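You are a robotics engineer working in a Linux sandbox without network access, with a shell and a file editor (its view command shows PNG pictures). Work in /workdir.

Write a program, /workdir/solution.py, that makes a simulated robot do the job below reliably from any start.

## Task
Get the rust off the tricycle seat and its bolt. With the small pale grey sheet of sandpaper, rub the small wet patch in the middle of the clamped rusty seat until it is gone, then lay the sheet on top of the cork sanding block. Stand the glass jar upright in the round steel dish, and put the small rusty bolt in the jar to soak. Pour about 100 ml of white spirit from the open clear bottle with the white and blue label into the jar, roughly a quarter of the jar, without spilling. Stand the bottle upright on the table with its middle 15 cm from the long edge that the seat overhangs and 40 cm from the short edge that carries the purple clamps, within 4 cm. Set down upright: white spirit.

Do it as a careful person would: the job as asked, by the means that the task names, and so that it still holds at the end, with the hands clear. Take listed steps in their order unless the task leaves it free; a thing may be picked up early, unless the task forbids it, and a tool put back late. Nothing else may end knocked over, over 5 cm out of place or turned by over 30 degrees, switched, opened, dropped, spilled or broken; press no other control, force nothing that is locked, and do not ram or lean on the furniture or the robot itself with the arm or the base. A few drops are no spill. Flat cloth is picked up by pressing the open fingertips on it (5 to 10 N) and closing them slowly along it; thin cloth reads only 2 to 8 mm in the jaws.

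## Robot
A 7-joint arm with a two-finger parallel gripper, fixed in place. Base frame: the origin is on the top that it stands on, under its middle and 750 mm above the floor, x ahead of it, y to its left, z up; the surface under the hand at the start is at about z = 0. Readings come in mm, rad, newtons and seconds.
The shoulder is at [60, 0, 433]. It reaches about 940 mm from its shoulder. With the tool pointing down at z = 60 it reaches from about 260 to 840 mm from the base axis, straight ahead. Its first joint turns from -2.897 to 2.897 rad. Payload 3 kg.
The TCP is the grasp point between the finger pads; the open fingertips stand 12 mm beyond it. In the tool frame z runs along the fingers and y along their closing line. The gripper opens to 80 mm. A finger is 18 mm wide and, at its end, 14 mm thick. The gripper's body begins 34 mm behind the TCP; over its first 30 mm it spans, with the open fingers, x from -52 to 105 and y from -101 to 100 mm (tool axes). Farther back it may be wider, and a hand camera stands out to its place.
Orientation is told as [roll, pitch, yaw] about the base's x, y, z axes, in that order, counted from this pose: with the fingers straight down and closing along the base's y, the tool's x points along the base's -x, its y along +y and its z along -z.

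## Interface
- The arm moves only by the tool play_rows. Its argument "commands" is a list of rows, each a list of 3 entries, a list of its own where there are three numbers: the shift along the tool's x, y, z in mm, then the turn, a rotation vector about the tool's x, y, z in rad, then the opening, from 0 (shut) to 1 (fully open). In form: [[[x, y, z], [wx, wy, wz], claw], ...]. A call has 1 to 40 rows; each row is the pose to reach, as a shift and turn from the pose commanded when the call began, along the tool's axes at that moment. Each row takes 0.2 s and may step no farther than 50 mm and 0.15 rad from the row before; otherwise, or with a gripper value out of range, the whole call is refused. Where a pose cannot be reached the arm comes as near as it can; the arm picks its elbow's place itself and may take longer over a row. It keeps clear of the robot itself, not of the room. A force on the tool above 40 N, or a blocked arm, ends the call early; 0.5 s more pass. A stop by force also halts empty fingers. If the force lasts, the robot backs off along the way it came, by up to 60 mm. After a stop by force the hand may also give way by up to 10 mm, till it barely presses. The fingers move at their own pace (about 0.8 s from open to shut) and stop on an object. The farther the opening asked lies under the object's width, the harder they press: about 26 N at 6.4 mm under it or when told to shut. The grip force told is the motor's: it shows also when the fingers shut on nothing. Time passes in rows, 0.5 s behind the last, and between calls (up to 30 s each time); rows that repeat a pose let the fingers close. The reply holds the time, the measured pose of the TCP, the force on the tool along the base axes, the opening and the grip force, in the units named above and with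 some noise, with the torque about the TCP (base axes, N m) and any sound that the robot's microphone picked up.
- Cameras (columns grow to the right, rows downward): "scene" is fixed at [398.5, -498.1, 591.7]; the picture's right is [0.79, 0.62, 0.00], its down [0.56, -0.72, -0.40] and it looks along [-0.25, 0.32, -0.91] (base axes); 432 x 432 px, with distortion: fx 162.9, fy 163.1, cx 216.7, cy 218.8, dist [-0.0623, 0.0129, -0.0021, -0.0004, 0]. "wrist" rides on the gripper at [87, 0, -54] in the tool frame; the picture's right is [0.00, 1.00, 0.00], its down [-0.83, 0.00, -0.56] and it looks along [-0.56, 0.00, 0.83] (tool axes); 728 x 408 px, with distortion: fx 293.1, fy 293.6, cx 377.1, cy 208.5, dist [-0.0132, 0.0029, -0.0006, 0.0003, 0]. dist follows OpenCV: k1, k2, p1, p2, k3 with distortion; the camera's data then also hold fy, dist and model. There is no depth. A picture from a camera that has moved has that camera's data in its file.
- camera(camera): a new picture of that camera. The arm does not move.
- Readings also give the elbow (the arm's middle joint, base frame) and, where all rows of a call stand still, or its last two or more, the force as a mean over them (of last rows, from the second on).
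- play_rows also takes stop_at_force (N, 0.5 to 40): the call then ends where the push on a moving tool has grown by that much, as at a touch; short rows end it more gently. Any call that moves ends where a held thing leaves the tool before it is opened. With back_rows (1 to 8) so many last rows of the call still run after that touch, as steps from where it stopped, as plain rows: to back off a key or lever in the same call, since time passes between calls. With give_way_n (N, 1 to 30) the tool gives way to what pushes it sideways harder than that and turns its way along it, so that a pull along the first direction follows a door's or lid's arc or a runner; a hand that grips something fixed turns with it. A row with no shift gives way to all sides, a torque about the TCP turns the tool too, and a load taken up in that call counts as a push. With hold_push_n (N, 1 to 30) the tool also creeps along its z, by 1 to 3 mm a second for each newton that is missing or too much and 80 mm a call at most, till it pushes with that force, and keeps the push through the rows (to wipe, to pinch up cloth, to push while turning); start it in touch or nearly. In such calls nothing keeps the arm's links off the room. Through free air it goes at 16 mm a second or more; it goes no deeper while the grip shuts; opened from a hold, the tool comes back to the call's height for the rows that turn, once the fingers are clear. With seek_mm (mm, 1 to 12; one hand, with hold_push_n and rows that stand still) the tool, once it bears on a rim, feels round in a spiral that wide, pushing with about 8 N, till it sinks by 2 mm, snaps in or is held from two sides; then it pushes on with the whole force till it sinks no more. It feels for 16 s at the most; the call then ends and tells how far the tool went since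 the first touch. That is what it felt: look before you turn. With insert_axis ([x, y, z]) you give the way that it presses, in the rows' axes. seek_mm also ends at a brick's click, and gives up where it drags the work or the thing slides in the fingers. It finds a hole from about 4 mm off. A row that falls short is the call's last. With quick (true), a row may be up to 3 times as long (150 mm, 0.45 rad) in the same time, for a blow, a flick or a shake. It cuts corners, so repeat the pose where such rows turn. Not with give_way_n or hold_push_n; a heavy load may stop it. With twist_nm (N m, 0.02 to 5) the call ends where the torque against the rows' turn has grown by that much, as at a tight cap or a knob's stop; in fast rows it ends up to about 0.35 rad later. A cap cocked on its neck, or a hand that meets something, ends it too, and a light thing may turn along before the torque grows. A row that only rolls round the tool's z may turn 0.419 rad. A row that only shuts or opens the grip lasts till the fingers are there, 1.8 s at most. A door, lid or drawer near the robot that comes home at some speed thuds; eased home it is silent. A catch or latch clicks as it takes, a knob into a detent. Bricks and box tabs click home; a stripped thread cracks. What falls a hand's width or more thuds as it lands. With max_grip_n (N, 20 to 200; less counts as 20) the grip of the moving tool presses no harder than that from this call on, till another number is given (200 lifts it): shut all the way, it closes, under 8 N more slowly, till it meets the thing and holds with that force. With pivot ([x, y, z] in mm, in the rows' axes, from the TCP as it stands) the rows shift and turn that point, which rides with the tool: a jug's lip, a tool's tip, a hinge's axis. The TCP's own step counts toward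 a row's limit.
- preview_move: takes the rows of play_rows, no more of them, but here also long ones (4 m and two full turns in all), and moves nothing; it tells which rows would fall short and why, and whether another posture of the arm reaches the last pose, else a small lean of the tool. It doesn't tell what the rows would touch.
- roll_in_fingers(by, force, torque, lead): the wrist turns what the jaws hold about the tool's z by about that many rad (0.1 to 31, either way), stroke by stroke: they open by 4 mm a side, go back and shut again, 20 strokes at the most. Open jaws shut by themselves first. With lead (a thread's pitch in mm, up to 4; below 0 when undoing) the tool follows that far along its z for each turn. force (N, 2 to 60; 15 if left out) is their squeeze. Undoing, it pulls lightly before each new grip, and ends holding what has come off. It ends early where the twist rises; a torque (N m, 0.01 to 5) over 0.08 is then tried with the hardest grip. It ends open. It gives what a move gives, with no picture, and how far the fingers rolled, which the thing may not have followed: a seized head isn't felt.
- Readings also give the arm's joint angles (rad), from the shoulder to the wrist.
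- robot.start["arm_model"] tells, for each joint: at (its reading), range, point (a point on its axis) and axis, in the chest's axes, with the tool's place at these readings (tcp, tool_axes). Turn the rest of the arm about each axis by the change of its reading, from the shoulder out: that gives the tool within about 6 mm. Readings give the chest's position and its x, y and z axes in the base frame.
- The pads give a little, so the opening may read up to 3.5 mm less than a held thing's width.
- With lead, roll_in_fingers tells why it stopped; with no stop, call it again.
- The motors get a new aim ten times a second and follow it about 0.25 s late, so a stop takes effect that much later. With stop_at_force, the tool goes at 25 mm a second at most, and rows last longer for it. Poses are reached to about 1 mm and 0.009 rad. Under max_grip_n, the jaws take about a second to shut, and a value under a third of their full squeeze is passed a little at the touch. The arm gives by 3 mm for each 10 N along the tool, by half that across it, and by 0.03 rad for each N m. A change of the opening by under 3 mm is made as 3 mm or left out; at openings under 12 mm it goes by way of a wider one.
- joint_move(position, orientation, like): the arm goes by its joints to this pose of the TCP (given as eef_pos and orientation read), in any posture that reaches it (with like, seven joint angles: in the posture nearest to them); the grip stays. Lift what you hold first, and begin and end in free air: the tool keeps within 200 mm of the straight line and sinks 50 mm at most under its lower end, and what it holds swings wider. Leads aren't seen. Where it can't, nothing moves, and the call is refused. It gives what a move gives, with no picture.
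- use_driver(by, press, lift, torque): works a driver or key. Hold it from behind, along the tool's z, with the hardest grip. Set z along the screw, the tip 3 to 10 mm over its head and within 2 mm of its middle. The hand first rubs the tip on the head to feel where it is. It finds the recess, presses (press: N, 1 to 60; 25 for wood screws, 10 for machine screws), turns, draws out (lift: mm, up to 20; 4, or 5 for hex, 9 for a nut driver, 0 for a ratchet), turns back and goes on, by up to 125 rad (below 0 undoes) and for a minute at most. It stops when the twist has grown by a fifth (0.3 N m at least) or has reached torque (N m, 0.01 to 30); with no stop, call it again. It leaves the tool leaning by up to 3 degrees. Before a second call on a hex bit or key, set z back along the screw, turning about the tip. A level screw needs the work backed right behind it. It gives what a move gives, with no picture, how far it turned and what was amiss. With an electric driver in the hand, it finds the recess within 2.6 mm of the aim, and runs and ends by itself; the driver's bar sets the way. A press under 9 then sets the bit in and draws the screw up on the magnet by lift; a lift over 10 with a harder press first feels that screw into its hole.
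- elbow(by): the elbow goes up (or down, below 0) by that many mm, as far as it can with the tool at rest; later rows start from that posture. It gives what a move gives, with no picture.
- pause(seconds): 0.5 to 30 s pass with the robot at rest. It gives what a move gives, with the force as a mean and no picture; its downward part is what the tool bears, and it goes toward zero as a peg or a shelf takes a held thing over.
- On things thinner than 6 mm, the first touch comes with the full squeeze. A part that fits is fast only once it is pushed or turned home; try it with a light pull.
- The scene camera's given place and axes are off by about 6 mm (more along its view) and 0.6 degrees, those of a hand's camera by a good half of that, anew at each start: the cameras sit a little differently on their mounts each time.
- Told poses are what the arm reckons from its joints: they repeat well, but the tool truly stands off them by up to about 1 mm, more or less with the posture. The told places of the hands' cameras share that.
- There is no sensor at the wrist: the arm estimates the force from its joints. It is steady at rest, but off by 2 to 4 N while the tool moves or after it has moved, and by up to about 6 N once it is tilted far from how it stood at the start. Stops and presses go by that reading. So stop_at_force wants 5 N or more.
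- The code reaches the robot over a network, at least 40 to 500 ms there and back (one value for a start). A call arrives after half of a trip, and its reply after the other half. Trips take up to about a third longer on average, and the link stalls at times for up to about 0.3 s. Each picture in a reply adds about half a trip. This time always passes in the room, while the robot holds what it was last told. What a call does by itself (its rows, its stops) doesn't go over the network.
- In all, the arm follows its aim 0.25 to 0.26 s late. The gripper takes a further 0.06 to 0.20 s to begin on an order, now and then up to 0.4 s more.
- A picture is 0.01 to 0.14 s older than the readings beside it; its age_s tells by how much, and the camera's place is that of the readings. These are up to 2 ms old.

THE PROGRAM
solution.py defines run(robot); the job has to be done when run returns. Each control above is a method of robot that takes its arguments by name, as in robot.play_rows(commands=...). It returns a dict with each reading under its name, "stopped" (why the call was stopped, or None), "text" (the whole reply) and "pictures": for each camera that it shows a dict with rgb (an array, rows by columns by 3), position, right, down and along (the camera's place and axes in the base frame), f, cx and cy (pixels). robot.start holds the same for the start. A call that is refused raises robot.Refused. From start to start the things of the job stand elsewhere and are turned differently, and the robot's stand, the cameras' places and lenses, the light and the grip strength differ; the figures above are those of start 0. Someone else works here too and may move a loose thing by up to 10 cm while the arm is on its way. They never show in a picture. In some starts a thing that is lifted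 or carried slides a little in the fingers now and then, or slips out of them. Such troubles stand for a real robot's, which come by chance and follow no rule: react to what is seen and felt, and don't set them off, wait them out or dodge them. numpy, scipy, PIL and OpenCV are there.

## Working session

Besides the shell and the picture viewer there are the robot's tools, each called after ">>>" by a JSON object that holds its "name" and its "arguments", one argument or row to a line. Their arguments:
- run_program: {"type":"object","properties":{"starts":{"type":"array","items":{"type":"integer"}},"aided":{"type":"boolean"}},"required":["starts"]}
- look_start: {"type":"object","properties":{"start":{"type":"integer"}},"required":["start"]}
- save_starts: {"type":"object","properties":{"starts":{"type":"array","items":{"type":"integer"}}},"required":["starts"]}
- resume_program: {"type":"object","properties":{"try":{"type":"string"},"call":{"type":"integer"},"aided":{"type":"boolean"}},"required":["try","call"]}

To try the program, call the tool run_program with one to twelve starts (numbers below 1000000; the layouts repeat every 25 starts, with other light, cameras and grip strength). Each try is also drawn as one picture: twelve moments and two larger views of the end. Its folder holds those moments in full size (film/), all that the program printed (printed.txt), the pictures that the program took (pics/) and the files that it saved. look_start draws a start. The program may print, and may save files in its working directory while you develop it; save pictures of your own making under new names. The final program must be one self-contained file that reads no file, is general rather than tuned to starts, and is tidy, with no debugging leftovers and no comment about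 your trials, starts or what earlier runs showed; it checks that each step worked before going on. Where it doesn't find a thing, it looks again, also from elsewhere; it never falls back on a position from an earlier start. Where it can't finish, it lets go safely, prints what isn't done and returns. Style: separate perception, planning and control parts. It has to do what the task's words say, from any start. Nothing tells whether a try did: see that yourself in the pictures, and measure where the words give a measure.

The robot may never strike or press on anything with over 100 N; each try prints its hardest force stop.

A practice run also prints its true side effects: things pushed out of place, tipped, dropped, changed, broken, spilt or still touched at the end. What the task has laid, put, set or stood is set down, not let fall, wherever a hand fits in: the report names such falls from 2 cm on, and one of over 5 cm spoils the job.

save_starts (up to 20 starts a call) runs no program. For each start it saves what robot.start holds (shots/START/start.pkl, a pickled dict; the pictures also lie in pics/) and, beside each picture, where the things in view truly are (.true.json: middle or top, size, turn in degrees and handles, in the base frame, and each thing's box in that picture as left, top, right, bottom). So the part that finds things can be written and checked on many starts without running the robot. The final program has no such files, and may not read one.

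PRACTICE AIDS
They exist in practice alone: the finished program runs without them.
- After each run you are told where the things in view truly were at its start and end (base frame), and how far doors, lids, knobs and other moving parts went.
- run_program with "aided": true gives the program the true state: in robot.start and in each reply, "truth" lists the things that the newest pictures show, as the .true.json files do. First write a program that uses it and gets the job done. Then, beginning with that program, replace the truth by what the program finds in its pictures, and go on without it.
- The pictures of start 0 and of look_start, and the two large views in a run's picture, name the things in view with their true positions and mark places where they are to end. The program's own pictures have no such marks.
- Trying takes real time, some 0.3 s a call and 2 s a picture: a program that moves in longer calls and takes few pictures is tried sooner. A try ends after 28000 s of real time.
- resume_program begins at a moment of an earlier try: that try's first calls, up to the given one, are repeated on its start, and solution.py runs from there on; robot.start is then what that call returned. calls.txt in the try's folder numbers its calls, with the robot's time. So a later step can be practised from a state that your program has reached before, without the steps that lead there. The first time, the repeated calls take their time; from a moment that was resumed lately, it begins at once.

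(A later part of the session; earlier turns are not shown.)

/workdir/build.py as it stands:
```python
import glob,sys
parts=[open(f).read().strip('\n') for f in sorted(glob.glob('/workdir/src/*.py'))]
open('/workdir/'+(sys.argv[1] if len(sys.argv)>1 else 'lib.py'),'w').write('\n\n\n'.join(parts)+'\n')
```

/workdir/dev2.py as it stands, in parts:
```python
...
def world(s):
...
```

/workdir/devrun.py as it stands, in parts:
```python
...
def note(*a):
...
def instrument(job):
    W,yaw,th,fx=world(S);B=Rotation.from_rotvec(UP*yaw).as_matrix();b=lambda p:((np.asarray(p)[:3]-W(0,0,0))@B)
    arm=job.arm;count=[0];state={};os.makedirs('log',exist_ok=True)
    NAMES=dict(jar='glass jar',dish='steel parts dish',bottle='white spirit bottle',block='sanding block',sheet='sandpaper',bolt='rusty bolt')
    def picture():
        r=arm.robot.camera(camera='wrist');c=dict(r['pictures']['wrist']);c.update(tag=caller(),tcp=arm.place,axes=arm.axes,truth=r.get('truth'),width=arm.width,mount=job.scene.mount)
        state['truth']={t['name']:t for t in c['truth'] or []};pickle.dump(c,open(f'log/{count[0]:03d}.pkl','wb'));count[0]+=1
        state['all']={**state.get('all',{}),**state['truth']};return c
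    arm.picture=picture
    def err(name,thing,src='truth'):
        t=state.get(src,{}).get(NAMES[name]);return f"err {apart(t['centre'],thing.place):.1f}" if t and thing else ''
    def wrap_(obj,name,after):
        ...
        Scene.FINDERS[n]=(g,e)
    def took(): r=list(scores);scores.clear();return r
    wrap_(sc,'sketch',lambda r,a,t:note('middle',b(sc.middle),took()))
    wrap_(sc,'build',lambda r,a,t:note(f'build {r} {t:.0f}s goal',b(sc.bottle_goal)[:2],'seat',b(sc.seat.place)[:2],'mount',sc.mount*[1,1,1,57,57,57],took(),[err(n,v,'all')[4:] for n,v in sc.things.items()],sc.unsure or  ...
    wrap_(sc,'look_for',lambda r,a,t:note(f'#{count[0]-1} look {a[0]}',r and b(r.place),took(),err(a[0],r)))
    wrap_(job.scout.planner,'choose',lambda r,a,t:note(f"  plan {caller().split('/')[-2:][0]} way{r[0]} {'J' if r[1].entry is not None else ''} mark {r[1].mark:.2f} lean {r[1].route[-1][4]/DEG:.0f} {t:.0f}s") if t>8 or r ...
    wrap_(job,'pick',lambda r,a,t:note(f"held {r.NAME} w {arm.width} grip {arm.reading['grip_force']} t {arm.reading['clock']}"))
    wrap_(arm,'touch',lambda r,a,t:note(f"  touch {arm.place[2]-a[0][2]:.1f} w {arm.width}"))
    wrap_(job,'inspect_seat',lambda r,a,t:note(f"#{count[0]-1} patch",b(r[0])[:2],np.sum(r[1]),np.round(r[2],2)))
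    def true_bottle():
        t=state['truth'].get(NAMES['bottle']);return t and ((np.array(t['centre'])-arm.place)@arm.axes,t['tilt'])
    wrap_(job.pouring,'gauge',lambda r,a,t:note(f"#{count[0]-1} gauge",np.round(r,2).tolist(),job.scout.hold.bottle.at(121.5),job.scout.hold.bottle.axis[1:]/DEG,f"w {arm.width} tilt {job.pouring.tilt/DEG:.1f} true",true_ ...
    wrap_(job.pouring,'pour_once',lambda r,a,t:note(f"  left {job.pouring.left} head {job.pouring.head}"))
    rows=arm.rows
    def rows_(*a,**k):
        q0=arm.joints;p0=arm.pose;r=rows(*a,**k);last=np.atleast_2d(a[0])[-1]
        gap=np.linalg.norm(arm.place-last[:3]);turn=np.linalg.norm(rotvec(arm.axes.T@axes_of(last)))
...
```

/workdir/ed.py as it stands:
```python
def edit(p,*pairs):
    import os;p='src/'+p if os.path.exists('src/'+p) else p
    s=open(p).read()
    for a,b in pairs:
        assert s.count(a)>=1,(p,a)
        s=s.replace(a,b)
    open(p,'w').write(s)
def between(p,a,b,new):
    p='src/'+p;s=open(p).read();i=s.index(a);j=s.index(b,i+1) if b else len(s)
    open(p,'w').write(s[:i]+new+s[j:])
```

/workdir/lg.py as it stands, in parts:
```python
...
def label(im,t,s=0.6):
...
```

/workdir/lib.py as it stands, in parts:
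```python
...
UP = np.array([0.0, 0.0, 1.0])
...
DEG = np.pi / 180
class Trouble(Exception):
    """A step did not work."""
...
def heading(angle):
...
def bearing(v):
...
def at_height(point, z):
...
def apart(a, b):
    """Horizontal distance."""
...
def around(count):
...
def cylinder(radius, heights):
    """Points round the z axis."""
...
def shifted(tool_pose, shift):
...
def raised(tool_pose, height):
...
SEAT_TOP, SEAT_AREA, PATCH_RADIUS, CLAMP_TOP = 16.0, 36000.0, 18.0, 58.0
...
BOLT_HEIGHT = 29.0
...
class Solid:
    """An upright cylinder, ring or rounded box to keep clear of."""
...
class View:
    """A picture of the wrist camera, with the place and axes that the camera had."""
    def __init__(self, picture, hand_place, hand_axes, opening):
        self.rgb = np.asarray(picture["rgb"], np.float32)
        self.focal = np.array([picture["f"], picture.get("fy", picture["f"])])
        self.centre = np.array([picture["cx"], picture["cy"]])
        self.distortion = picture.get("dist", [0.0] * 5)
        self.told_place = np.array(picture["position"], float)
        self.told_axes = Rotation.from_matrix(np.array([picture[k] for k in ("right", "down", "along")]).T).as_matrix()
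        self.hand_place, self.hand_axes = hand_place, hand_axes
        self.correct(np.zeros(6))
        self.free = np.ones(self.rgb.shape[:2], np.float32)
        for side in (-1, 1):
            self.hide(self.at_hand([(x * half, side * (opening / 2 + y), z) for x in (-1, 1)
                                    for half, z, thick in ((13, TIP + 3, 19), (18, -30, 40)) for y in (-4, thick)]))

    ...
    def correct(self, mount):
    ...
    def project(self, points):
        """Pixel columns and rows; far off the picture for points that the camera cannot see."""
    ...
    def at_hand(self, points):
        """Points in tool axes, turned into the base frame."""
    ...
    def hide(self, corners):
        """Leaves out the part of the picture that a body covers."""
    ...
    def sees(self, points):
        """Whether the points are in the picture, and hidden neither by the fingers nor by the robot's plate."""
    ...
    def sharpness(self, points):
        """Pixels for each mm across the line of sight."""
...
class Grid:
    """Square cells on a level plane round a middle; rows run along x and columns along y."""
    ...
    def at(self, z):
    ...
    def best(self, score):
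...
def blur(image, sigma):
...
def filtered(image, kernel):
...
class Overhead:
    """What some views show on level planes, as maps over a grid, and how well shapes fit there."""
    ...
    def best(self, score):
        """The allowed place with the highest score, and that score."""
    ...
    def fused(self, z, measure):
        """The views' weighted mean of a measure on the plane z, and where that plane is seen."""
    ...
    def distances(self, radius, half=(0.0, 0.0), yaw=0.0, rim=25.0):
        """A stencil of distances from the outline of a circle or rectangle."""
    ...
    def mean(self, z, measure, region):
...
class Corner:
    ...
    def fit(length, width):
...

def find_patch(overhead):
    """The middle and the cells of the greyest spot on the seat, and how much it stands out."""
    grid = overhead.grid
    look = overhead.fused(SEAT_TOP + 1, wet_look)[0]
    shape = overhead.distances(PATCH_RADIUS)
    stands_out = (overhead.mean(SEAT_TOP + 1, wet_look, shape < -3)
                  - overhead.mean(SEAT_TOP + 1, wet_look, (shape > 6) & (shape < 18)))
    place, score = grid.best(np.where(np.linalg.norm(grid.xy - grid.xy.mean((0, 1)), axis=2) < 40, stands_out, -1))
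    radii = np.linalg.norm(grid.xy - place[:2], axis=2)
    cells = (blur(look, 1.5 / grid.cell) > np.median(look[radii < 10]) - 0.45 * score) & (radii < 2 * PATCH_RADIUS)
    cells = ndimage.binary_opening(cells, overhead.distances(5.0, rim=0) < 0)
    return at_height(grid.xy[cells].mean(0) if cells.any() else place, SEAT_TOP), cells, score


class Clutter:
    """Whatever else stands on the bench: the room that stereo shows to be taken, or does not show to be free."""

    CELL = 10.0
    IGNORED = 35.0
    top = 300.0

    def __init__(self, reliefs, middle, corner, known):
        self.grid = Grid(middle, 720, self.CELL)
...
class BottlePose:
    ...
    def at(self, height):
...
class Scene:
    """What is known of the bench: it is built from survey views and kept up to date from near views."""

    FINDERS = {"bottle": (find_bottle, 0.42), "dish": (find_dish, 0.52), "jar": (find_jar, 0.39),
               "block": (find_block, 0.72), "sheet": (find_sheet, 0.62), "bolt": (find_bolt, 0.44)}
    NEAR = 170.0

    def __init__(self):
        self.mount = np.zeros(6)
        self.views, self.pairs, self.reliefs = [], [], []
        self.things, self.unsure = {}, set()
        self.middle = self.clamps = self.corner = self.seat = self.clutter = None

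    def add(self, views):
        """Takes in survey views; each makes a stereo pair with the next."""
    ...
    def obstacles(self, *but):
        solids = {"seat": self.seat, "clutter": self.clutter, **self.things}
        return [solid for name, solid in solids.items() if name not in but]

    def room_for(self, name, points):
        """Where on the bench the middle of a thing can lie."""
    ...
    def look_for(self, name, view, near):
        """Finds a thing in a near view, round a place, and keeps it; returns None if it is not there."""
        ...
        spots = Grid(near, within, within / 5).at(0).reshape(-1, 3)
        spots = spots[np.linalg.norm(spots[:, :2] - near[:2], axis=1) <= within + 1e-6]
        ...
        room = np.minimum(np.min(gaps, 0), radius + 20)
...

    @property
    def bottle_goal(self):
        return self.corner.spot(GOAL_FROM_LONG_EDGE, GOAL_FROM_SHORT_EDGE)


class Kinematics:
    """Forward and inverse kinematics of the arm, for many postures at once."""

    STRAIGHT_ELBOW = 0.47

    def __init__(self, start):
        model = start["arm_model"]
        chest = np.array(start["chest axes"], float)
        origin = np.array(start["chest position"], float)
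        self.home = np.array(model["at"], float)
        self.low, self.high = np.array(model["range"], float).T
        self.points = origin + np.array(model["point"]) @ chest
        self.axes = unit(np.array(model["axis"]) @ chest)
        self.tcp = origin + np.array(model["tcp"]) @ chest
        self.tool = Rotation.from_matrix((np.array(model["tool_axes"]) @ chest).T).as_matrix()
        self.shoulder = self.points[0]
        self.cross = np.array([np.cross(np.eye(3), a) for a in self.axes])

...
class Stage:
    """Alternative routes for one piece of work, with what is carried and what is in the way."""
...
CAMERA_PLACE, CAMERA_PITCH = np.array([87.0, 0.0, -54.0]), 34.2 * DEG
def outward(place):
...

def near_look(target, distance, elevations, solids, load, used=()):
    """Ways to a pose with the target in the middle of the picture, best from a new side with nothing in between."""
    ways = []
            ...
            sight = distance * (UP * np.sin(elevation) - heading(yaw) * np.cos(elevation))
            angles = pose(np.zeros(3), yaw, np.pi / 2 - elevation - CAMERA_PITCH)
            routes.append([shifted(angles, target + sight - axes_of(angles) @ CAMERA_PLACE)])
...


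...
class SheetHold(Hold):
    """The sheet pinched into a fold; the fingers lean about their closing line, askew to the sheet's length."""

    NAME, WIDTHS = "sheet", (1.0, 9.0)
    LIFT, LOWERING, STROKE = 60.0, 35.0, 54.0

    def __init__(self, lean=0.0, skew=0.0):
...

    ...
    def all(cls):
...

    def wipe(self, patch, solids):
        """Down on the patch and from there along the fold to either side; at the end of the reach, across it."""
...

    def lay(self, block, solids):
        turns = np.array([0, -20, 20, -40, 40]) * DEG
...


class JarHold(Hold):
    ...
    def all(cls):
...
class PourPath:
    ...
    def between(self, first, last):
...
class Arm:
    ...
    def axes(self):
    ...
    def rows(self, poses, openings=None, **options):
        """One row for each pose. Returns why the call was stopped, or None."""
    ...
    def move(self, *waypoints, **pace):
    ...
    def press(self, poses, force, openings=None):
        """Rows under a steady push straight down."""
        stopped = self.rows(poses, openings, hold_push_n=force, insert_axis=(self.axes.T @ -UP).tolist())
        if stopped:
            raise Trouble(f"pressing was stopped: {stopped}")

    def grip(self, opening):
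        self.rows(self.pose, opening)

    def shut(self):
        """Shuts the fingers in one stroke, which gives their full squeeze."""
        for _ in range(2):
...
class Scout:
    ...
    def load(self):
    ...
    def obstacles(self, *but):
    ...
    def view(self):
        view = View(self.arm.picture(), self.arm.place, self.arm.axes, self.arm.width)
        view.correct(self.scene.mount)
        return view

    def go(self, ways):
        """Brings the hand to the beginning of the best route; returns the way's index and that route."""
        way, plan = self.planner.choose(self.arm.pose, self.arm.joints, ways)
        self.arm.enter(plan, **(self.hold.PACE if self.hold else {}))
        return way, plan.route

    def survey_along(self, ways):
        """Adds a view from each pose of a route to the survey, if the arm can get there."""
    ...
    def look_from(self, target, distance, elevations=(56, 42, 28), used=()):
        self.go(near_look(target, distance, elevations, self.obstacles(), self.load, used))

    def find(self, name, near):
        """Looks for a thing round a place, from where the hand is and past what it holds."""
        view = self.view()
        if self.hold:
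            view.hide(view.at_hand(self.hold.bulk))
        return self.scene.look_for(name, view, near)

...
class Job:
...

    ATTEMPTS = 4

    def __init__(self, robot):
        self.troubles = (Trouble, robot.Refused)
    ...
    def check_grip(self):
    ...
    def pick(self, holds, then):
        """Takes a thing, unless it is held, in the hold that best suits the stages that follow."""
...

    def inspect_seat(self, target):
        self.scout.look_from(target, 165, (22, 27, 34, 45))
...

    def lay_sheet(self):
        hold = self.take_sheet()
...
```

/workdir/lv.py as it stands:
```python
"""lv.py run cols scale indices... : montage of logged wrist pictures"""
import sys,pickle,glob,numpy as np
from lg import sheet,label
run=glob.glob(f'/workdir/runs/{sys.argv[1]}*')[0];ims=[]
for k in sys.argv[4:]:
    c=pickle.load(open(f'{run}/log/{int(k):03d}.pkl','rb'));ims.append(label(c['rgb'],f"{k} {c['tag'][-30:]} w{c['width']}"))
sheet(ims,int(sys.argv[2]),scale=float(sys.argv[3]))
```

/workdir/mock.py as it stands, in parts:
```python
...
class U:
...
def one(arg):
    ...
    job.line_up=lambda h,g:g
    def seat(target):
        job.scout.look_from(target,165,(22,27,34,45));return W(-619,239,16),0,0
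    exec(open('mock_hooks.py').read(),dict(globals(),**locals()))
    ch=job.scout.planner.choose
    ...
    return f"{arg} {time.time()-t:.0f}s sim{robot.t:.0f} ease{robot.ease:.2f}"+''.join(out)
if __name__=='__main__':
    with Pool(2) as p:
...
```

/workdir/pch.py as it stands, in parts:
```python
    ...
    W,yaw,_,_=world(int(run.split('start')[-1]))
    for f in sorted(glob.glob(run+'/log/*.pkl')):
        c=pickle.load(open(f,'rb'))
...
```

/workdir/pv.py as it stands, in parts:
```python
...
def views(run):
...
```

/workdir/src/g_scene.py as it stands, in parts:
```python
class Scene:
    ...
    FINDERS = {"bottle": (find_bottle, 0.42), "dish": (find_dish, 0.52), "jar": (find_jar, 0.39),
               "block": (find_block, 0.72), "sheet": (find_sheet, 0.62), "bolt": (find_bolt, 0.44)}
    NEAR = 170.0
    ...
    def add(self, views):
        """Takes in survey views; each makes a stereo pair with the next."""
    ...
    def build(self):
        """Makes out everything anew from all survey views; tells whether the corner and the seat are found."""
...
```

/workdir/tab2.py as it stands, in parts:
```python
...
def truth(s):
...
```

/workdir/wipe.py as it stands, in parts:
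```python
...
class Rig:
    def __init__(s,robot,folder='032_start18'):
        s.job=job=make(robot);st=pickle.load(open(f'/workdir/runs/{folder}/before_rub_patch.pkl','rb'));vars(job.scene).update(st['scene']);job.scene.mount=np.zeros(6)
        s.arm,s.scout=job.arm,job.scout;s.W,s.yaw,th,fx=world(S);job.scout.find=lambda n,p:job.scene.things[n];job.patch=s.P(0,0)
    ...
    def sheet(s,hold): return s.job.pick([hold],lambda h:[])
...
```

View /workdir/v/a.png

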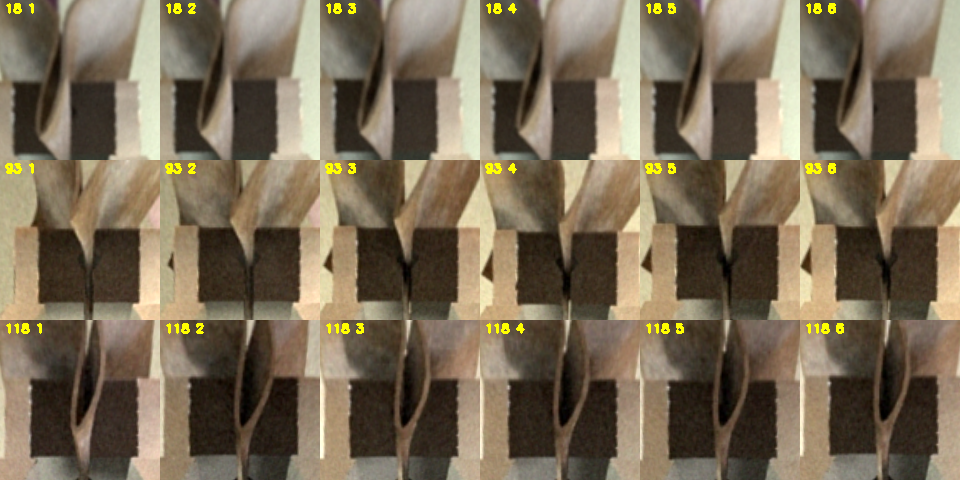

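```bash
cd /workdir; export OMP_NUM_THREADS=1 OPENBLAS_NUM_THREADS=1
python - <<'E'
from ed import edit,between
between('e_room.py','def find_patch(overhead):','class Clutter:','''class Patch:
    """The greyest spot near the middle of the seat, and how much of it is still wet in later views."""

    PLAIN = 0.25

    def __init__(self, view, near):
        overhead = Overhead([view], Grid(near, 80, 1.0))
        self.grid, shape = overhead.grid, overhead.distances(PATCH_RADIUS)
        stands_out = (overhead.mean(SEAT_TOP + 1, wet_look, shape < -3)
                      - overhead.mean(SEAT_TOP + 1, wet_look, (shape > 6) & (shape < 18)))
        overhead.allowed = np.linalg.norm(self.grid.xy - near[:2], axis=2) < 40
        place, self.contrast = overhead.best(stands_out)
        look = blur(overhead.fused(SEAT_TOP + 1, wet_look)[0], 1.5)
        radii = np.linalg.norm(self.grid.xy - place[:2], axis=2)
        cells = (look > np.median(look[radii < 10]) - 0.45 * self.contrast) & (radii < 2 * PATCH_RADIUS)
        self.cells = ndimage.binary_opening(cells, overhead.distances(5.0, rim=0) < 0) | (radii < 5)
        self.place = at_height(self.grid.xy[self.cells].mean(0), SEAT_TOP)

    def rest(self, view):
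        """The share of the patch that is still wet, and the middle of that."""
        look, seen = Overhead([view], self.grid).fused(SEAT_TOP + 1, wet_look)
        ring = ndimage.binary_dilation(self.cells, iterations=15) & ~self.cells & seen
        if not ring.any():
            return 1.0, self.place
        wet = self.cells & ((blur(look, 1.5) > np.median(look[ring]) + 0.5 * self.contrast) | ~seen)
        return wet.sum() / self.cells.sum(), at_height(self.grid.xy[wet].mean(0), SEAT_TOP) if wet.any() else self.place


''')
edit('q_routes.py',('''def near_look(target, distance, elevations, solids, load, used=()):
    """Ways to a pose with the target in the middle of the picture, best from a new side with nothing in between."""''',
'''def near_look(target, distance, elevations, solids, load, used=(), up=0.0):
    """Ways to see a target an angle up from the picture's middle, best from a new side with nothing in between."""'''),
("np.pi / 2 - elevation - CAMERA_PITCH)","np.pi / 2 - elevation - CAMERA_PITCH + up)"),
("    LIFT, LOWERING, STROKE = 60.0, 35.0, 54.0\n","    LIFT, LOWERING, CIRCLE, STROKE = 60.0, 35.0, 10.0, 54.0\n"))
between('q_routes.py','    def wipe(self, patch, solids):','    def lay(self, block, solids):','''    @property
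    def bulk(self):
        return np.array(list(itertools.product((-25, 25), (-30, 30), (0, 42))), float)

    def wipe(self, spot, solids):
        """Down on a spot, round it, and off it along the fold; at the end of the reach, a little short of it."""
        away, routes, costs = outward(spot), [], []
        for yaw, short, side in itertools.product(away + around(12), (0, 10, 20), (1, -1)):
            if side * np.cos(yaw - away) < 0.3:
                touch = self.at(spot - heading(away) * short, yaw)
                end = shifted(touch, heading(yaw) * side * self.STROKE)
                routes.append([raised(touch, 60), touch, shifted(touch, heading(away) * self.CIRCLE), end, raised(end, 60)])
                costs.append(short / 12)
        return Stage(np.array(routes), solids, np.array(costs), self.spheres, margin=10)

    def circles(self, touch):
        """Twice round a pose, from it and back to it."""
        angles = np.linspace(0, 4 * np.pi, 60)
        radii = self.CIRCLE * np.minimum(np.minimum(angles, angles[::-1]) / 2, 1)
        return np.array([shifted(touch, offset) for offset in heading(angles) * radii[:, None]])

''')
edit('r_arm.py',('''        stopped = self.rows(poses, openings, hold_push_n=force, insert_axis=(self.axes.T @ -UP).tolist())
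        if stopped:
            raise Trouble(f"pressing was stopped: {stopped}")
''','''        stopped = self.rows(poses, openings, hold_push_n=force, insert_axis=(self.axes.T @ -UP).tolist())
        if stopped:
            raise Trouble(f"pressing was stopped: {stopped}")

    def rub(self, poses, force):
        """Follows level poses at the height where the push holds the tool."""
        for part in np.array_split(poses, (len(poses) + 39) // 40):
            self.press(raised(part, self.place[2] - part[0, 2]), force)
'''))
edit('s_scout.py',('''        view.correct(self.scene.mount)
        return view
''','''        view.correct(self.scene.mount)
        return view

    def view_past_load(self):
        view = self.view()
        if self.hold:
            view.hide(view.at_hand(self.hold.bulk))
        return view
'''),('''        view = self.view()
        if self.hold:
            view.hide(view.at_hand(self.hold.bulk))
        return self.scene.look_for(name, view, near)''','''        return self.scene.look_for(name, self.view_past_load(), near)'''),
('self.obstacles(), self.load, used))','self.obstacles(), self.load, used, 14 * DEG * bool(self.hold)))'))
between('t_job.py','    def inspect_seat(self, target):','    def lay_sheet(self):','''    def inspect_seat(self, target, used=()):
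        self.scout.look_from(target, 165, (22, 27, 34, 45), used)
        return self.scout.view_past_load()

    def find_patch(self):
        used = []
        for _ in range(3):
            patch = Patch(self.inspect_seat(self.scene.seat.place, used), self.scene.seat.place)
            if patch.contrast > Patch.PLAIN:
                return patch
            used.append(self.arm.angles[0])
        raise Trouble("the wet patch is not to be seen")

    def take_sheet(self):
        others, block = self.scene.obstacles, self.scene.things["block"]
        return self.pick(SheetHold.all(), lambda hold: [hold.wipe(self.patch.place, others("sheet", "seat")),
                                                        hold.lay(block, others("sheet", "block"))])

    def rub_patch(self):
        """The sheet rests on the liquid till it has soaked, goes round, and is drawn off slowly."""
        arm = self.arm
        self.patch = self.patch or self.find_patch()
        hold, spot = self.take_sheet(), self.patch.place
        for _ in range(3):
            _, (_, down, _, end, lifted) = self.scout.go([[hold.wipe(spot, self.scout.obstacles("seat"))]])
            arm.move(raised(down, 25), step=20)
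            arm.touch(down, 8)
            arm.rub(np.vstack([[down] * 20, hold.circles(down), np.linspace(down, end, 56)]), 5.0)
            arm.move(lifted, step=15)
            self.check_grip()
            share, spot = self.patch.rest(self.inspect_seat(self.patch.place))
            if share < self.THIN_REST:
                return
        print("A thin film is left on the seat that the sheet does not take up.")

''')
edit('t_job.py',('    ATTEMPTS = 4\n','    ATTEMPTS = 4\n    THIN_REST = 0.5\n'))
edit('g_scene.py',('''        solids = {"seat": self.seat, "clutter": self.clutter, **self.things}
        return [solid for name, solid in solids.items() if name not in but]''','''        solids = {"seat": self.seat, "clutter": self.clutter, **self.things}
        return [replace(solid, radius=self.BERTH) if name == "bolt" else solid
                for name, solid in solids.items() if name not in but]'''),("    NEAR = 170.0\n","    NEAR, BERTH = 170.0, 16.0\n"))
edit('devrun.py',('''    wrap_(job,'inspect_seat',lambda r,a,t:note(f"#{count[0]-1} patch",b(r[0])[:2],np.sum(r[1]),np.round(r[2],2)))''',
'''    wrap_(job,'find_patch',lambda r,a,t:note(f"#{count[0]-1} patch",b(r.place)[:2],np.sum(r.cells),np.round(r.contrast,2)))
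    def rest(self,v,f=Patch.rest): r=f(self,v);note(f"#{count[0]-1} rest {r[0]:.2f}",b(r[1])[:2]);return r
    Patch.rest=rest'''))
edit('mock.py',("job.scout.look_from(target,165,(22,27,34,45));return W(-619,239,16),0,0","job.scout.look_from(target,165,(22,27,34,45))"),("def seat(target):","def seat(target,used=()):"))
open('mock_hooks.py','a').write('''
class FakePatch:
    place=W(-619,239,16)
    def rest(s,v): return 0,s.place
def find_patch(): seat(W(-630,235,16));return FakePatch()
job.find_patch=find_patch
''')
E
python build.py; python - <<'E'
import pickle,glob
from lib import *
from dev2 import world
def V(f):
    c=pickle.load(open(f,'rb'));v=View(c,c['tcp'],c['axes'],c['width']);v.correct(c['mount']);return v
for run,ks in [(f'040_start{s}',range(7)) for s in (18,43,68,93,118)]+[('032_start18',(21,23)),('036_start5',(21,23))]:
    W=world(int(run.split('start')[1]))[0];vs=[V(f'runs/{run}/log/{k:03d}.pkl') for k in ks]
    p=Patch(vs[0],W(-632,232,16));print(run,p.cells.sum(),round(p.contrast,2),[round(float(p.rest(v)[0]),2) for v in vs])
E
```

```text
040_start18 1118 0.42 [1.0, 0.39, 0.27, 0.33, 0.33, 0.32, 0.33]
040_start43 1035 0.46 [1.0, 0.43, 0.57, 0.63, 0.46, 0.63, 0.29]
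040_start68 1221 0.43 [1.0, 0.39, 0.43, 0.55, 0.57, 0.57, 0.48]
040_start93 976 0.44 [1.0, 0.29, 0.31, 0.44, 0.54, 0.57, 0.49]
040_start118 999 0.41 [1.0, 0.3, 0.51, 0.54, 0.59, 0.63, 0.65]
032_start18 1173 0.59 [1.0, 0.14]
036_start5 1149 0.59 [1.0, 0.55]
```

```bash
cd /workdir; export OMP_NUM_THREADS=1 OPENBLAS_NUM_THREADS=1; cat pv.py | head -30; cat > bolts.py <<'E'
"""collect all logged views that show the bolt -> v/bolts.pkl"""
import pickle,glob
from lib import *
def collect():
    out=[]
    for run in sorted(glob.glob('runs/0[3-9]*'))+sorted(glob.glob('runs/[1-9]*')):
        for f in sorted(glob.glob(run+'/log/*.pkl')):
            c=pickle.load(open(f,'rb'));t=[t for t in c['truth'] or [] if t['name']=='rusty bolt']
            if t and np.linalg.norm(np.array(t[0]['centre'])-c['position'])<330 and 'survey_along' not in c['tag']:
                v=View(c,c['tcp'],c['axes'],c['width']);v.correct(c['mount']);p=v.project(np.array([t[0]['centre']],float))[0]
                if 25<p[0]<700 and 25<p[1]<380: out.append((f,t[0],p))
    return out
def load(f):
    c=pickle.load(open(f,'rb'));v=View(c,c['tcp'],c['axes'],c['width']);v.correct(c['mount']);v.tag=c['tag'];return v
if __name__=='__main__':
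    from lg import sheet,label
    ims=[];B=collect();pickle.dump(B,open('v/bolts.pkl','wb'))
    for f,t,p in B:
        v=load(f);im=cv2.getRectSubPix(v.rgb,(80,80),tuple(p));im=cv2.resize(im,(200,200),interpolation=cv2.INTER_CUBIC).clip(0,255).astype(np.uint8)
        ims.append(label(im,f[5:8]+'_'+f.split('start')[1].replace('/log','')[:-4],0.45))
    print(len(B),B[0][1],B[-1][1]);sheet(ims[:35],7,scale=1)
E
python bolts.py
```

```text
from dev2 import *
from lg import *
import time
def views(run):
    L=log(run);V=[]
    for c in L:
        v=View(c,c['tcp'],c['axes'],c['width']);v.tag=c['tag'];v.truth={t['name']:t for t in c['truth'] or []};V.append(v)
    return V
def seq(run): return int(run.split('start')[-1])
SURVEY=('pan','sta','stb')
def calibrated(run):
    V=views(run);W,*_=world(seq(run));f=f'/workdir/runs/{run}/mount.npy'
    if not os.path.exists(f): np.save(f,find_mount([v for v in V if v.tag in SURVEY],Grid(W(-440,0,0),350,1.5)))
    m=np.load(f)
    for v in V: v.correct(m)
    return V
RUNS=[f'030_start{s}' for s in (4,7,12,19,21,22,23)]
def reliefs(V):
    S=[v for v in V if v.tag in SURVEY]
    return [Relief(a,b) for a,b in zip(S,S[1:]) if np.linalg.norm(a.place-b.place)<70]
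27 {'name': 'rusty bolt', 'centre': [323.0, 208.0, 15.0], 'size': [12.0, 10.0, 29.0], 'yaw': 168.0, 'tilt': 0, 'foot_top_z': [0.0, 29.0]} {'name': 'rusty bolt', 'centre': [320.0, 189.0, 4.0], 'size': [12.0, 10.0, 29.0], 'yaw': 170.0, 'tilt': 94, 'foot_top_z': [-2.0, 10.0]}
```

View /workdir/v/a.png

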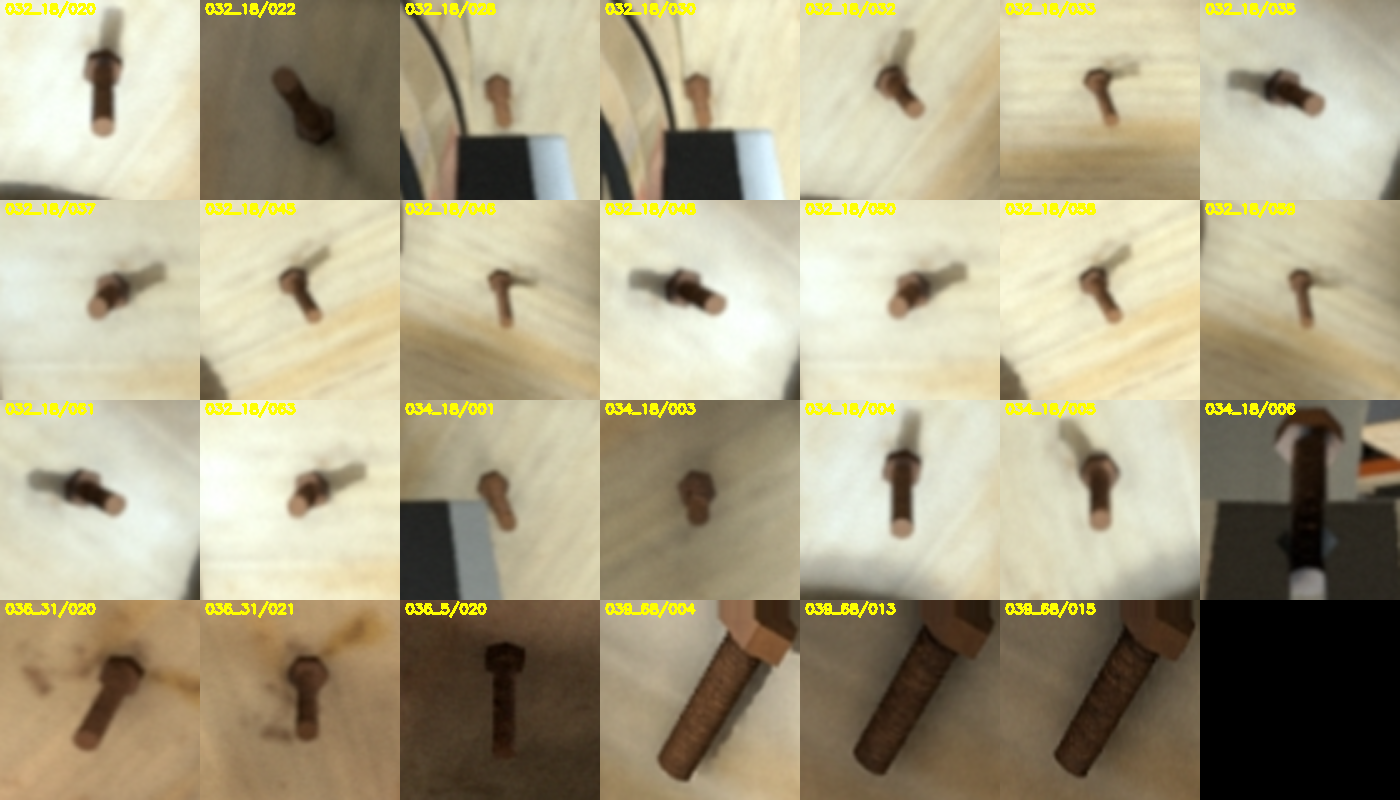

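```bash
cd /workdir; export OMP_NUM_THREADS=1 OPENBLAS_NUM_THREADS=1
python - <<'E'
from ed import edit,between
between('d_find.py','def find_bolt(overhead):',None,'''def correlation(image, template, window):
    """How well the template, within a window, explains the image round each cell; faint likenesses count less."""
    window = window / window.sum()
    template = template - (template * window).sum()
    spread = filtered(image ** 2, window) - filtered(image, window) ** 2
    return filtered(image, template * window) / np.sqrt((template ** 2 * window).sum() * (spread.clip(0) + 0.08 ** 2))


def bolt_likeness(view, middles, axes):
    """For each axis, from head to tip, and each of some middles close together: how like a bolt it looks there."""
    cell, middle = 0.7, middles.mean((0, 1))
    across = np.linalg.svd((middle - view.place)[None])[2][1:]
    plane, stencil = Grid(np.zeros(2), 40, cell), Grid(np.zeros(2), 24, cell).xy
    dark, red = (measure(view, middle + plane.xy @ across, cell) for measure in (brightness, redness))
    image = np.minimum((np.median(dark) - dark).clip(0) + 2 * np.abs(red - np.median(red)), 0.9)
    cells = np.moveaxis(((middles - middle) @ across.T - plane.corner) / cell, -1, 0)
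    scores = []
    for axis in axes @ across.T:
        spheres = [(-12.5, 5.4)] + [(offset, 3.0) for offset in np.linspace(-10, 13, 12)]
        outside = np.min([np.linalg.norm(stencil - offset * axis, axis=2) - radius for offset, radius in spheres], 0)
        template = blur(outside < 0, max(0.8 / view.sharpness(middle) / cell, 0.7))
        scores.append(ndimage.map_coordinates(correlation(image, template, outside < 6), cells, order=1))
    return np.array(scores)


def fit_bolt(overhead, near, lying):
    grid = Grid(near, 13, 0.7)
    middles, axes = (grid.at(4.0), heading(around(24))) if lying else (grid.at(BOLT_HEIGHT / 2), UP[None])
    middle = middles.mean((0, 1))
    views = [view for view in overhead.views if view.sees(middle + cylinder(7, [0])).all()]
    views = sorted(views, key=lambda view: np.linalg.norm(view.place - middle))[:5]
    if not views:
        return None, -1.0
    scores = np.sort([bolt_likeness(view, middles, axes) for view in views], 0)[-3:].mean(0)
    axis = axes[scores.max((1, 2)).argmax()]
    place, score = grid.best(scores.max(0))
    if lying:
        return Solid(place, 6.0, 10.0, (BOLT_HEIGHT / 2 - 6, 0.0), float(bearing(axis))), score - 0.1
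    return Solid(place, 6.0, BOLT_HEIGHT), score


def find_bolt(overhead):
    """Tries the bolt's silhouette, standing and lying, on the darkest small spots."""
    disc, fits = overhead.distances(3.0, rim=3) <= 0, []
    doubt = overhead.doubt(0.0, overhead.distances(25.0) < 0)
    for lying, heights, count in ((False, (2.0, 11.0, 20.0), 20), (True, (4.0,), 8)):
        dark = np.mean([overhead.mean(z, spot_darkness, disc) for z in heights], 0) - doubt
        for _ in range(count):
            near, _ = overhead.best(dark)
            fits.append(fit_bolt(overhead, near, lying))
            dark[np.linalg.norm(overhead.grid.xy - near[:2], axis=2) < 15] = -1
    bolt, score = max(fits, key=lambda fit: fit[1])
    return bolt or Solid(near, 6.0, BOLT_HEIGHT), score
''')
E
python build.py
cat > tb.py <<'E'
from bolts import *
from dev2 import world
import time
import lib
def scene_of(run):
    sc=Scene()
    for n in ('before_rub_patch','before_survey'):
        try: st=pickle.load(open(f'{run}/{n}.pkl','rb'));break
        except OSError: st=None
    if st is None or st['scene']['corner'] is None: st=pickle.load(open('runs/032_start18/before_rub_patch.pkl','rb'))
    vars(sc).update(st['scene']);return sc
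if __name__=='__main__':
  for f,t,p in pickle.load(open('v/bolts.pkl','rb')):
    if t['centre'][2]>20: continue
    v=load(f);sc=scene_of(f.split('/log')[0]);c=at_height(t['centre'],0);t0=time.time()
    fits=[];ff=lib.fit_bolt
    def g(*a): r=ff(*a);fits.append(r);return r
    lib.fit_bolt=g
    o=Overhead([v],Grid(c+[20,10,0],170,1.25));o.allowed=sc.room_for('bolt',o.grid.at(0));b,s=find_bolt(o);lib.fit_bolt=ff
    false=max([x[1] for x in fits if x[0] and apart(x[0].place,c)>20]+[0]);other=max([x[1] for x in fits if x[0] and apart(x[0].place,c)<20 and x[0].top!=b.top]+[0])
    print(f[5:-4].replace('/log',''),f"err {apart(b.place,c):.1f} score {s:.2f} top {b.top} false {false:.2f} otherpose {other:.2f} {time.time()-t0:.1f}s")
E
python tb.py
```

```text
032_start18/020 err 2.7 score 0.90 top 29.0 false 0.47 otherpose 0.76 1.3s
032_start18/022 err 2.2 score 0.89 top 29.0 false 0.62 otherpose 0.62 1.2s
032_start18/028 err 96.5 score 0.56 top 10.0 false 0.56 otherpose 0.00 1.1s
032_start18/030 err 92.0 score 0.55 top 10.0 false 0.55 otherpose 0.00 0.9s
032_start18/032 err 2.4 score 0.91 top 29.0 false 0.65 otherpose 0.63 1.1s
032_start18/033 err 1.9 score 0.91 top 29.0 false 0.50 otherpose 0.72 1.2s
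032_start18/035 err 2.6 score 0.86 top 29.0 false 0.60 otherpose 0.66 1.3s
032_start18/037 err 2.2 score 0.83 top 29.0 false 0.51 otherpose 0.62 1.3s
032_start18/045 err 1.8 score 0.91 top 29.0 false 0.66 otherpose 0.73 1.2s
032_start18/046 err 1.6 score 0.90 top 29.0 false 0.50 otherpose 0.75 1.3s
032_start18/048 err 2.6 score 0.85 top 29.0 false 0.60 otherpose 0.65 1.1s
032_start18/050 err 3.1 score 0.83 top 29.0 false 0.54 otherpose 0.62 1.2s
032_start18/058 err 1.8 score 0.91 top 29.0 false 0.65 otherpose 0.74 1.1s
032_start18/059 err 2.1 score 0.91 top 29.0 false 0.51 otherpose 0.77 1.2s
032_start18/061 err 2.6 score 0.86 top 29.0 false 0.60 otherpose 0.65 1.1s
032_start18/063 err 2.5 score 0.84 top 29.0 false 0.53 otherpose 0.61 1.2s
034_start18/001 err 84.9 score 0.59 top 10.0 false 0.59 otherpose 0.00 1.1s
034_start18/003 err 1.0 score 0.93 top 29.0 false 0.51 otherpose 0.53 1.1s
034_start18/004 err 2.7 score 0.91 top 29.0 false 0.52 otherpose 0.78 1.1s
034_start18/005 err 1.9 score 0.89 top 29.0 false 0.52 otherpose 0.63 1.3s
036_start31/020 err 1.9 score 0.87 top 29.0 false 0.42 otherpose 0.73 1.1s
036_start31/021 err 1.8 score 0.89 top 29.0 false 0.43 otherpose 0.71 1.2s
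036_start5/020 err 1.9 score 0.93 top 29.0 false 0.59 otherpose 0.70 1.2s
039_start68/004 err 2.9 score 0.71 top 29.0 false 0.38 otherpose 0.62 0.9s
039_start68/013 err 2.2 score 0.68 top 29.0 false 0.45 otherpose 0.59 0.6s
039_start68/015 err 0.6 score 0.65 top 29.0 false 0.49 otherpose 0.59 0.8s
```

```bash
cd /workdir; export OMP_NUM_THREADS=1 OPENBLAS_NUM_THREADS=1
python - <<'E'
from ed import edit
edit('d_find.py',("score - 0.1\n","score - 0.05\n"))
edit('g_scene.py',("(find_bolt, 0.44)","(find_bolt, 0.74)"))
E
python build.py
cat > tsv.py <<'E'
"""tsv.py runs : rebuild the scene from logged survey views and compare with truth"""
from bolts import *
from dev2 import world
import sys,time,lib
from multiprocessing import Pool
NAMES=dict(jar='glass jar',dish='steel parts dish',bottle='white spirit bottle',block='sanding block',sheet='sandpaper',bolt='rusty bolt')
def one(run):
    S=int(run.split('start')[-1]);W,yaw,th,_=world(S);sc=Scene();truth={};group=[]
    L=[pickle.load(open(f,'rb')) for f in sorted(glob.glob(run+'/log/*.pkl'))] or pickle.load(open(run+'/log.pkl','rb'))
    for c in L:
        if 'survey_along' in c['tag'] or c['tag'] in('pan','sta','stb'):
            truth.update({t['name']:t for t in c['truth'] or []});v=View(c,c['tcp'],c['axes'],c['width'])
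            if group and np.linalg.norm(v.place-group[-1].place)>70: sc.add(group);group=[]
            group.append(v)
    sc.add(group);sc.middle=W(-460,0,0);out=[];fits=[];ff=lib.fit_bolt
    def g(*a): r=ff(*a);fits.append(r);return r
    lib.fit_bolt=g;scores={}
    for n,(f,e) in list(Scene.FINDERS.items()):
        def h(*a,f=f,n=n): r=f(*a);scores[n]=r[1];return r
        Scene.FINDERS[n]=(h,e)
    t=time.time();ok=sc.build()
    for n,v in sc.things.items():
        out.append(f"{n} {scores[n]:.2f}"+(f"/{apart(truth[NAMES[n]]['centre'],v.place):.0f}" if NAMES[n] in truth else ''))
    false=max([x[1] for x in fits if x[0] and apart(x[0].place,sc.things['bolt'].place)>20]+[0])
    return f"{run[5:]} {ok} {time.time()-t:.0f}s "+' '.join(out)+f" top {sc.things['bolt'].top} next {false:.2f}"
if __name__=='__main__':
    with Pool(2,maxtasksperchild=1) as p:
        for o in p.imap(one,[r for a in sys.argv[1:] for r in sorted(glob.glob(f'runs/{a}'))]): print(o,flush=True)
E
timeout 560 python tsv.py 032* '036*' 030_start4 030_start7 030_start12 030_start19 030_start21 030_start22 030_start23 2>&1 | tail -15; python tsv.py '032*'
```

```text
032_start18 True 46s bottle 0.55/2 dish 0.82/1 jar 0.55/0 block 1.09/1 sheet 0.74/0 bolt 0.91/2 top 29.0 next 0.66
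036_start2 True 46s bottle 0.51/1 dish 0.85/1 jar 0.52/2 block 1.17/2 sheet 0.82/0 bolt 0.94/1 top 29.0 next 0.66
036_start31 True 45s bottle 0.58/2 dish 0.85/1 jar 0.49/3 block 1.07/3 sheet 0.52/3 bolt 0.90/2 top 29.0 next 0.63
036_start5 True 45s bottle 0.55/1 dish 0.80/2 jar 0.57/1 block 1.09/3 sheet 0.81/3 bolt 0.94/2 top 29.0 next 0.65
030_start4 False 32s bottle 0.56/1 dish 0.77/1 jar 0.57/2 block 0.69/0 sheet 0.77/1 bolt 0.93/1 top 29.0 next 0.65
030_start7 True 32s bottle 0.56/1 dish 0.86/1 jar 0.60/1 block 0.81/2 sheet 0.78/2 bolt 0.93/2 top 29.0 next 0.58
030_start12 True 34s bottle 0.55/1 dish 0.78/2 jar 0.47/3 block 0.90/2 sheet 0.80/0 bolt 0.94/1 top 29.0 next 0.57
030_start19 True 34s bottle 0.52/3 dish 0.79/3 jar 0.58/1 block 1.02/2 sheet 0.81/2 bolt 0.90/3 top 29.0 next 0.66
030_start21 True 34s bottle 0.56/2 dish 0.83/2 jar 0.51/0 block 1.02/2 sheet 0.72/1 bolt 0.92/2 top 29.0 next 0.63
030_start22 True 34s bottle 0.58/2 dish 0.83/3 jar 0.56/4 block 0.93/1 sheet 0.78/2 bolt 0.90/3 top 29.0 next 0.63
030_start23 True 36s bottle 0.46/1 dish 0.78/1 jar 0.46/1 block 1.06/1 sheet 0.79/1 bolt 0.94/2 top 29.0 next 0.60
032_start18 True 57s bottle 0.55/2 dish 0.82/1 jar 0.55/0 block 1.09/1 sheet 0.74/0 bolt 0.91/2 top 29.0 next 0.66
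```

```bash
cd /workdir; export OMP_NUM_THREADS=1 OPENBLAS_NUM_THREADS=1; cat src/f_bottle.py; python lv.py 034 3 0.6 7 8 9 10 12 14
```

```text
def edge_picture(view, faintest, spread):
    """The picture's edges as two layers: the cosine and sine of twice their normal's angle."""
    down, right = np.gradient(blur(view.shade, 1.0))
    slopes = right + 1j * down
    edges = slopes ** 2 / (np.abs(slopes) ** 2 + faintest ** 2) * view.free
    return blur(np.dstack([edges.real, edges.imag]), spread)


def along_curves(view, edges, curves):
    """How well the edges follow curves in space, whose points run along the last axis but one."""
    pixels = view.project(curves)
    steps = np.gradient(pixels @ [1, 1j], axis=-1)
    normals = -steps ** 2 / (np.abs(steps) ** 2 + 1e-9)
    values = view.sample(edges, curves) @ [1, 1j]
    inside = ((pixels > 0) & (pixels < np.array(edges.shape[1::-1]) - 1)).all(-1)
    return (values * normals.conj()).real * inside


def bottle_radius(heights):
    return np.interp(heights, *BOTTLE_PROFILE.T)


@dataclass
class BottlePose:
    """The middle of the label's upper edge, and the direction from foot to mouth; or many of them."""
    middle: np.ndarray
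    axis: np.ndarray

    def at(self, height):
        return self.middle + self.axis * (height - LABEL_TOP)

    def wall(self, heights, radii, angles, toward):
        """Points round the axis; the angles count from the side that faces in a direction."""
        axis = self.axis[..., None, :]
        first = unit(toward - axis * (toward * axis).sum(-1, keepdims=True))
        rays = first * np.cos(angles)[..., None] + np.cross(axis, first) * np.sin(angles)[..., None]
        return self.middle[..., None, :] + axis * (heights - LABEL_TOP)[..., None] + rays * radii[..., None]

    def curves(self, eye):
        """The label's two edges and the bottle's two contours, as seen from the eye."""
        toward = (eye - self.middle)[..., None, :]
        eye_height = (toward * self.axis[..., None, :]).sum(-1)
        eye_radius = np.sqrt((toward ** 2).sum(-1) - eye_height ** 2)
        heights, circle = np.linspace(LABEL_FOOT, 200, 90), around(90)
        radii = bottle_radius(heights)
        grazing = (radii - np.gradient(radii, heights) * (heights - LABEL_TOP - eye_height)) / eye_radius
        angles = np.arccos(grazing.clip(-1, 1))
        label = np.full(90, BOTTLE_RADIUS)
        return np.stack([self.wall(np.full(90, LABEL_TOP), label, circle, toward),
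                         self.wall(np.full(90, LABEL_FOOT), label, circle, toward),
                         self.wall(heights, radii, angles, toward), self.wall(heights, radii, -angles, toward)], -3)


def fit_bottle(views, guess, play):
    """The pose in tool axes that fits the views best, within a play of shifts and turns, and its score."""
    random = np.random.default_rng(0)

    def varied(changes):
        return BottlePose(guess.middle + changes[..., :3], unit(guess.axis + np.cross(changes[..., 3:], guess.axis)))

    def scores(changes, pictures):
        fits = [along_curves(view, edges, view.placed(varied(changes)).curves(view.place)).mean(-1) @ [2, 0.5, 1, 1]
                for view, edges in zip(views, pictures)]
        return np.mean(fits, 0) - 0.02 * ((changes / play) ** 2).sum(-1)

    best = random.normal(size=(1500, 6)) * play
    for spread, share in ((5.0, 0.0), (5.0, 0.3), (3.0, 0.2), (3.0, 0.12), (1.5, 0.08), (1.5, 0.05), (1.0, 0.03)):
        parents = best[random.integers(len(best), size=(3, 500))]
        children = parents[0] + 0.5 * (parents[1] - parents[2]) * (share > 0) + random.normal(size=(500, 6)) * play * share
        tried = np.vstack([best, children])
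        marks = scores(tried, [edge_picture(view, 0.02, spread) for view in views])
        best = tried[np.argsort(-marks)[:25]]
    return varied(best[0]), marks.max()


class Liquid:
    """The liquid in a bottle that is tilted from upright; its level counts up from the middle of the foot."""

    HEIGHTS = np.arange(BOTTLE_FLOOR + 0.5, BOTTLE_HEIGHT)

    def __init__(self, tilt):
        self.cos, self.sin = np.cos(tilt), max(np.sin(tilt), 1e-3)
        self.radii = bottle_radius(self.HEIGHTS) - BOTTLE_WALL

    def shore_angles(self, level):
        return np.arccos(((self.HEIGHTS * self.cos - level) / self.sin / self.radii).clip(-1, 1))

    def volume(self, level):
        angles = self.shore_angles(level)
        return (self.radii ** 2 * (angles - np.sin(2 * angles) / 2)).sum() / 1000

    def level(self, volume):
        return brentq(lambda level: self.volume(level) - volume, -300, 300)

    def kept(self, head):
        """What stays in the bottle while the liquid stands that high over the lip."""
        return self.volume(BOTTLE_HEIGHT * self.cos - self.radii[-1] * self.sin + head)


def tilt_keeping(volume, head):
    """The tilt at which the bottle keeps that volume."""
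    return brentq(lambda tilt: Liquid(tilt).kept(head) - max(volume, 3.0), 20 * DEG, 120 * DEG)


def shore_evidence(view, bottle, volumes):
    """For each volume, how well its shore line shows on the wall of the tilted bottle."""
    bottle = view.placed(bottle)
    liquid = Liquid(np.arccos(bottle.axis[2]))
    angles = np.array([liquid.shore_angles(liquid.level(volume)) for volume in volumes])
    edges = edge_picture(view, 0.01, 1.2)
    evidence = 0.0
    for side in (1, -1):
        shores = bottle.wall(liquid.HEIGHTS, liquid.radii, side * angles, -UP)
        lengths = np.linalg.norm(np.gradient(view.project(shores), axis=1), axis=2).clip(0, 8)
        evidence += (along_curves(view, edges, shores) * lengths * (angles > 0) * (angles < np.pi)).sum(1)
    return evidence / view.focal[0]
```

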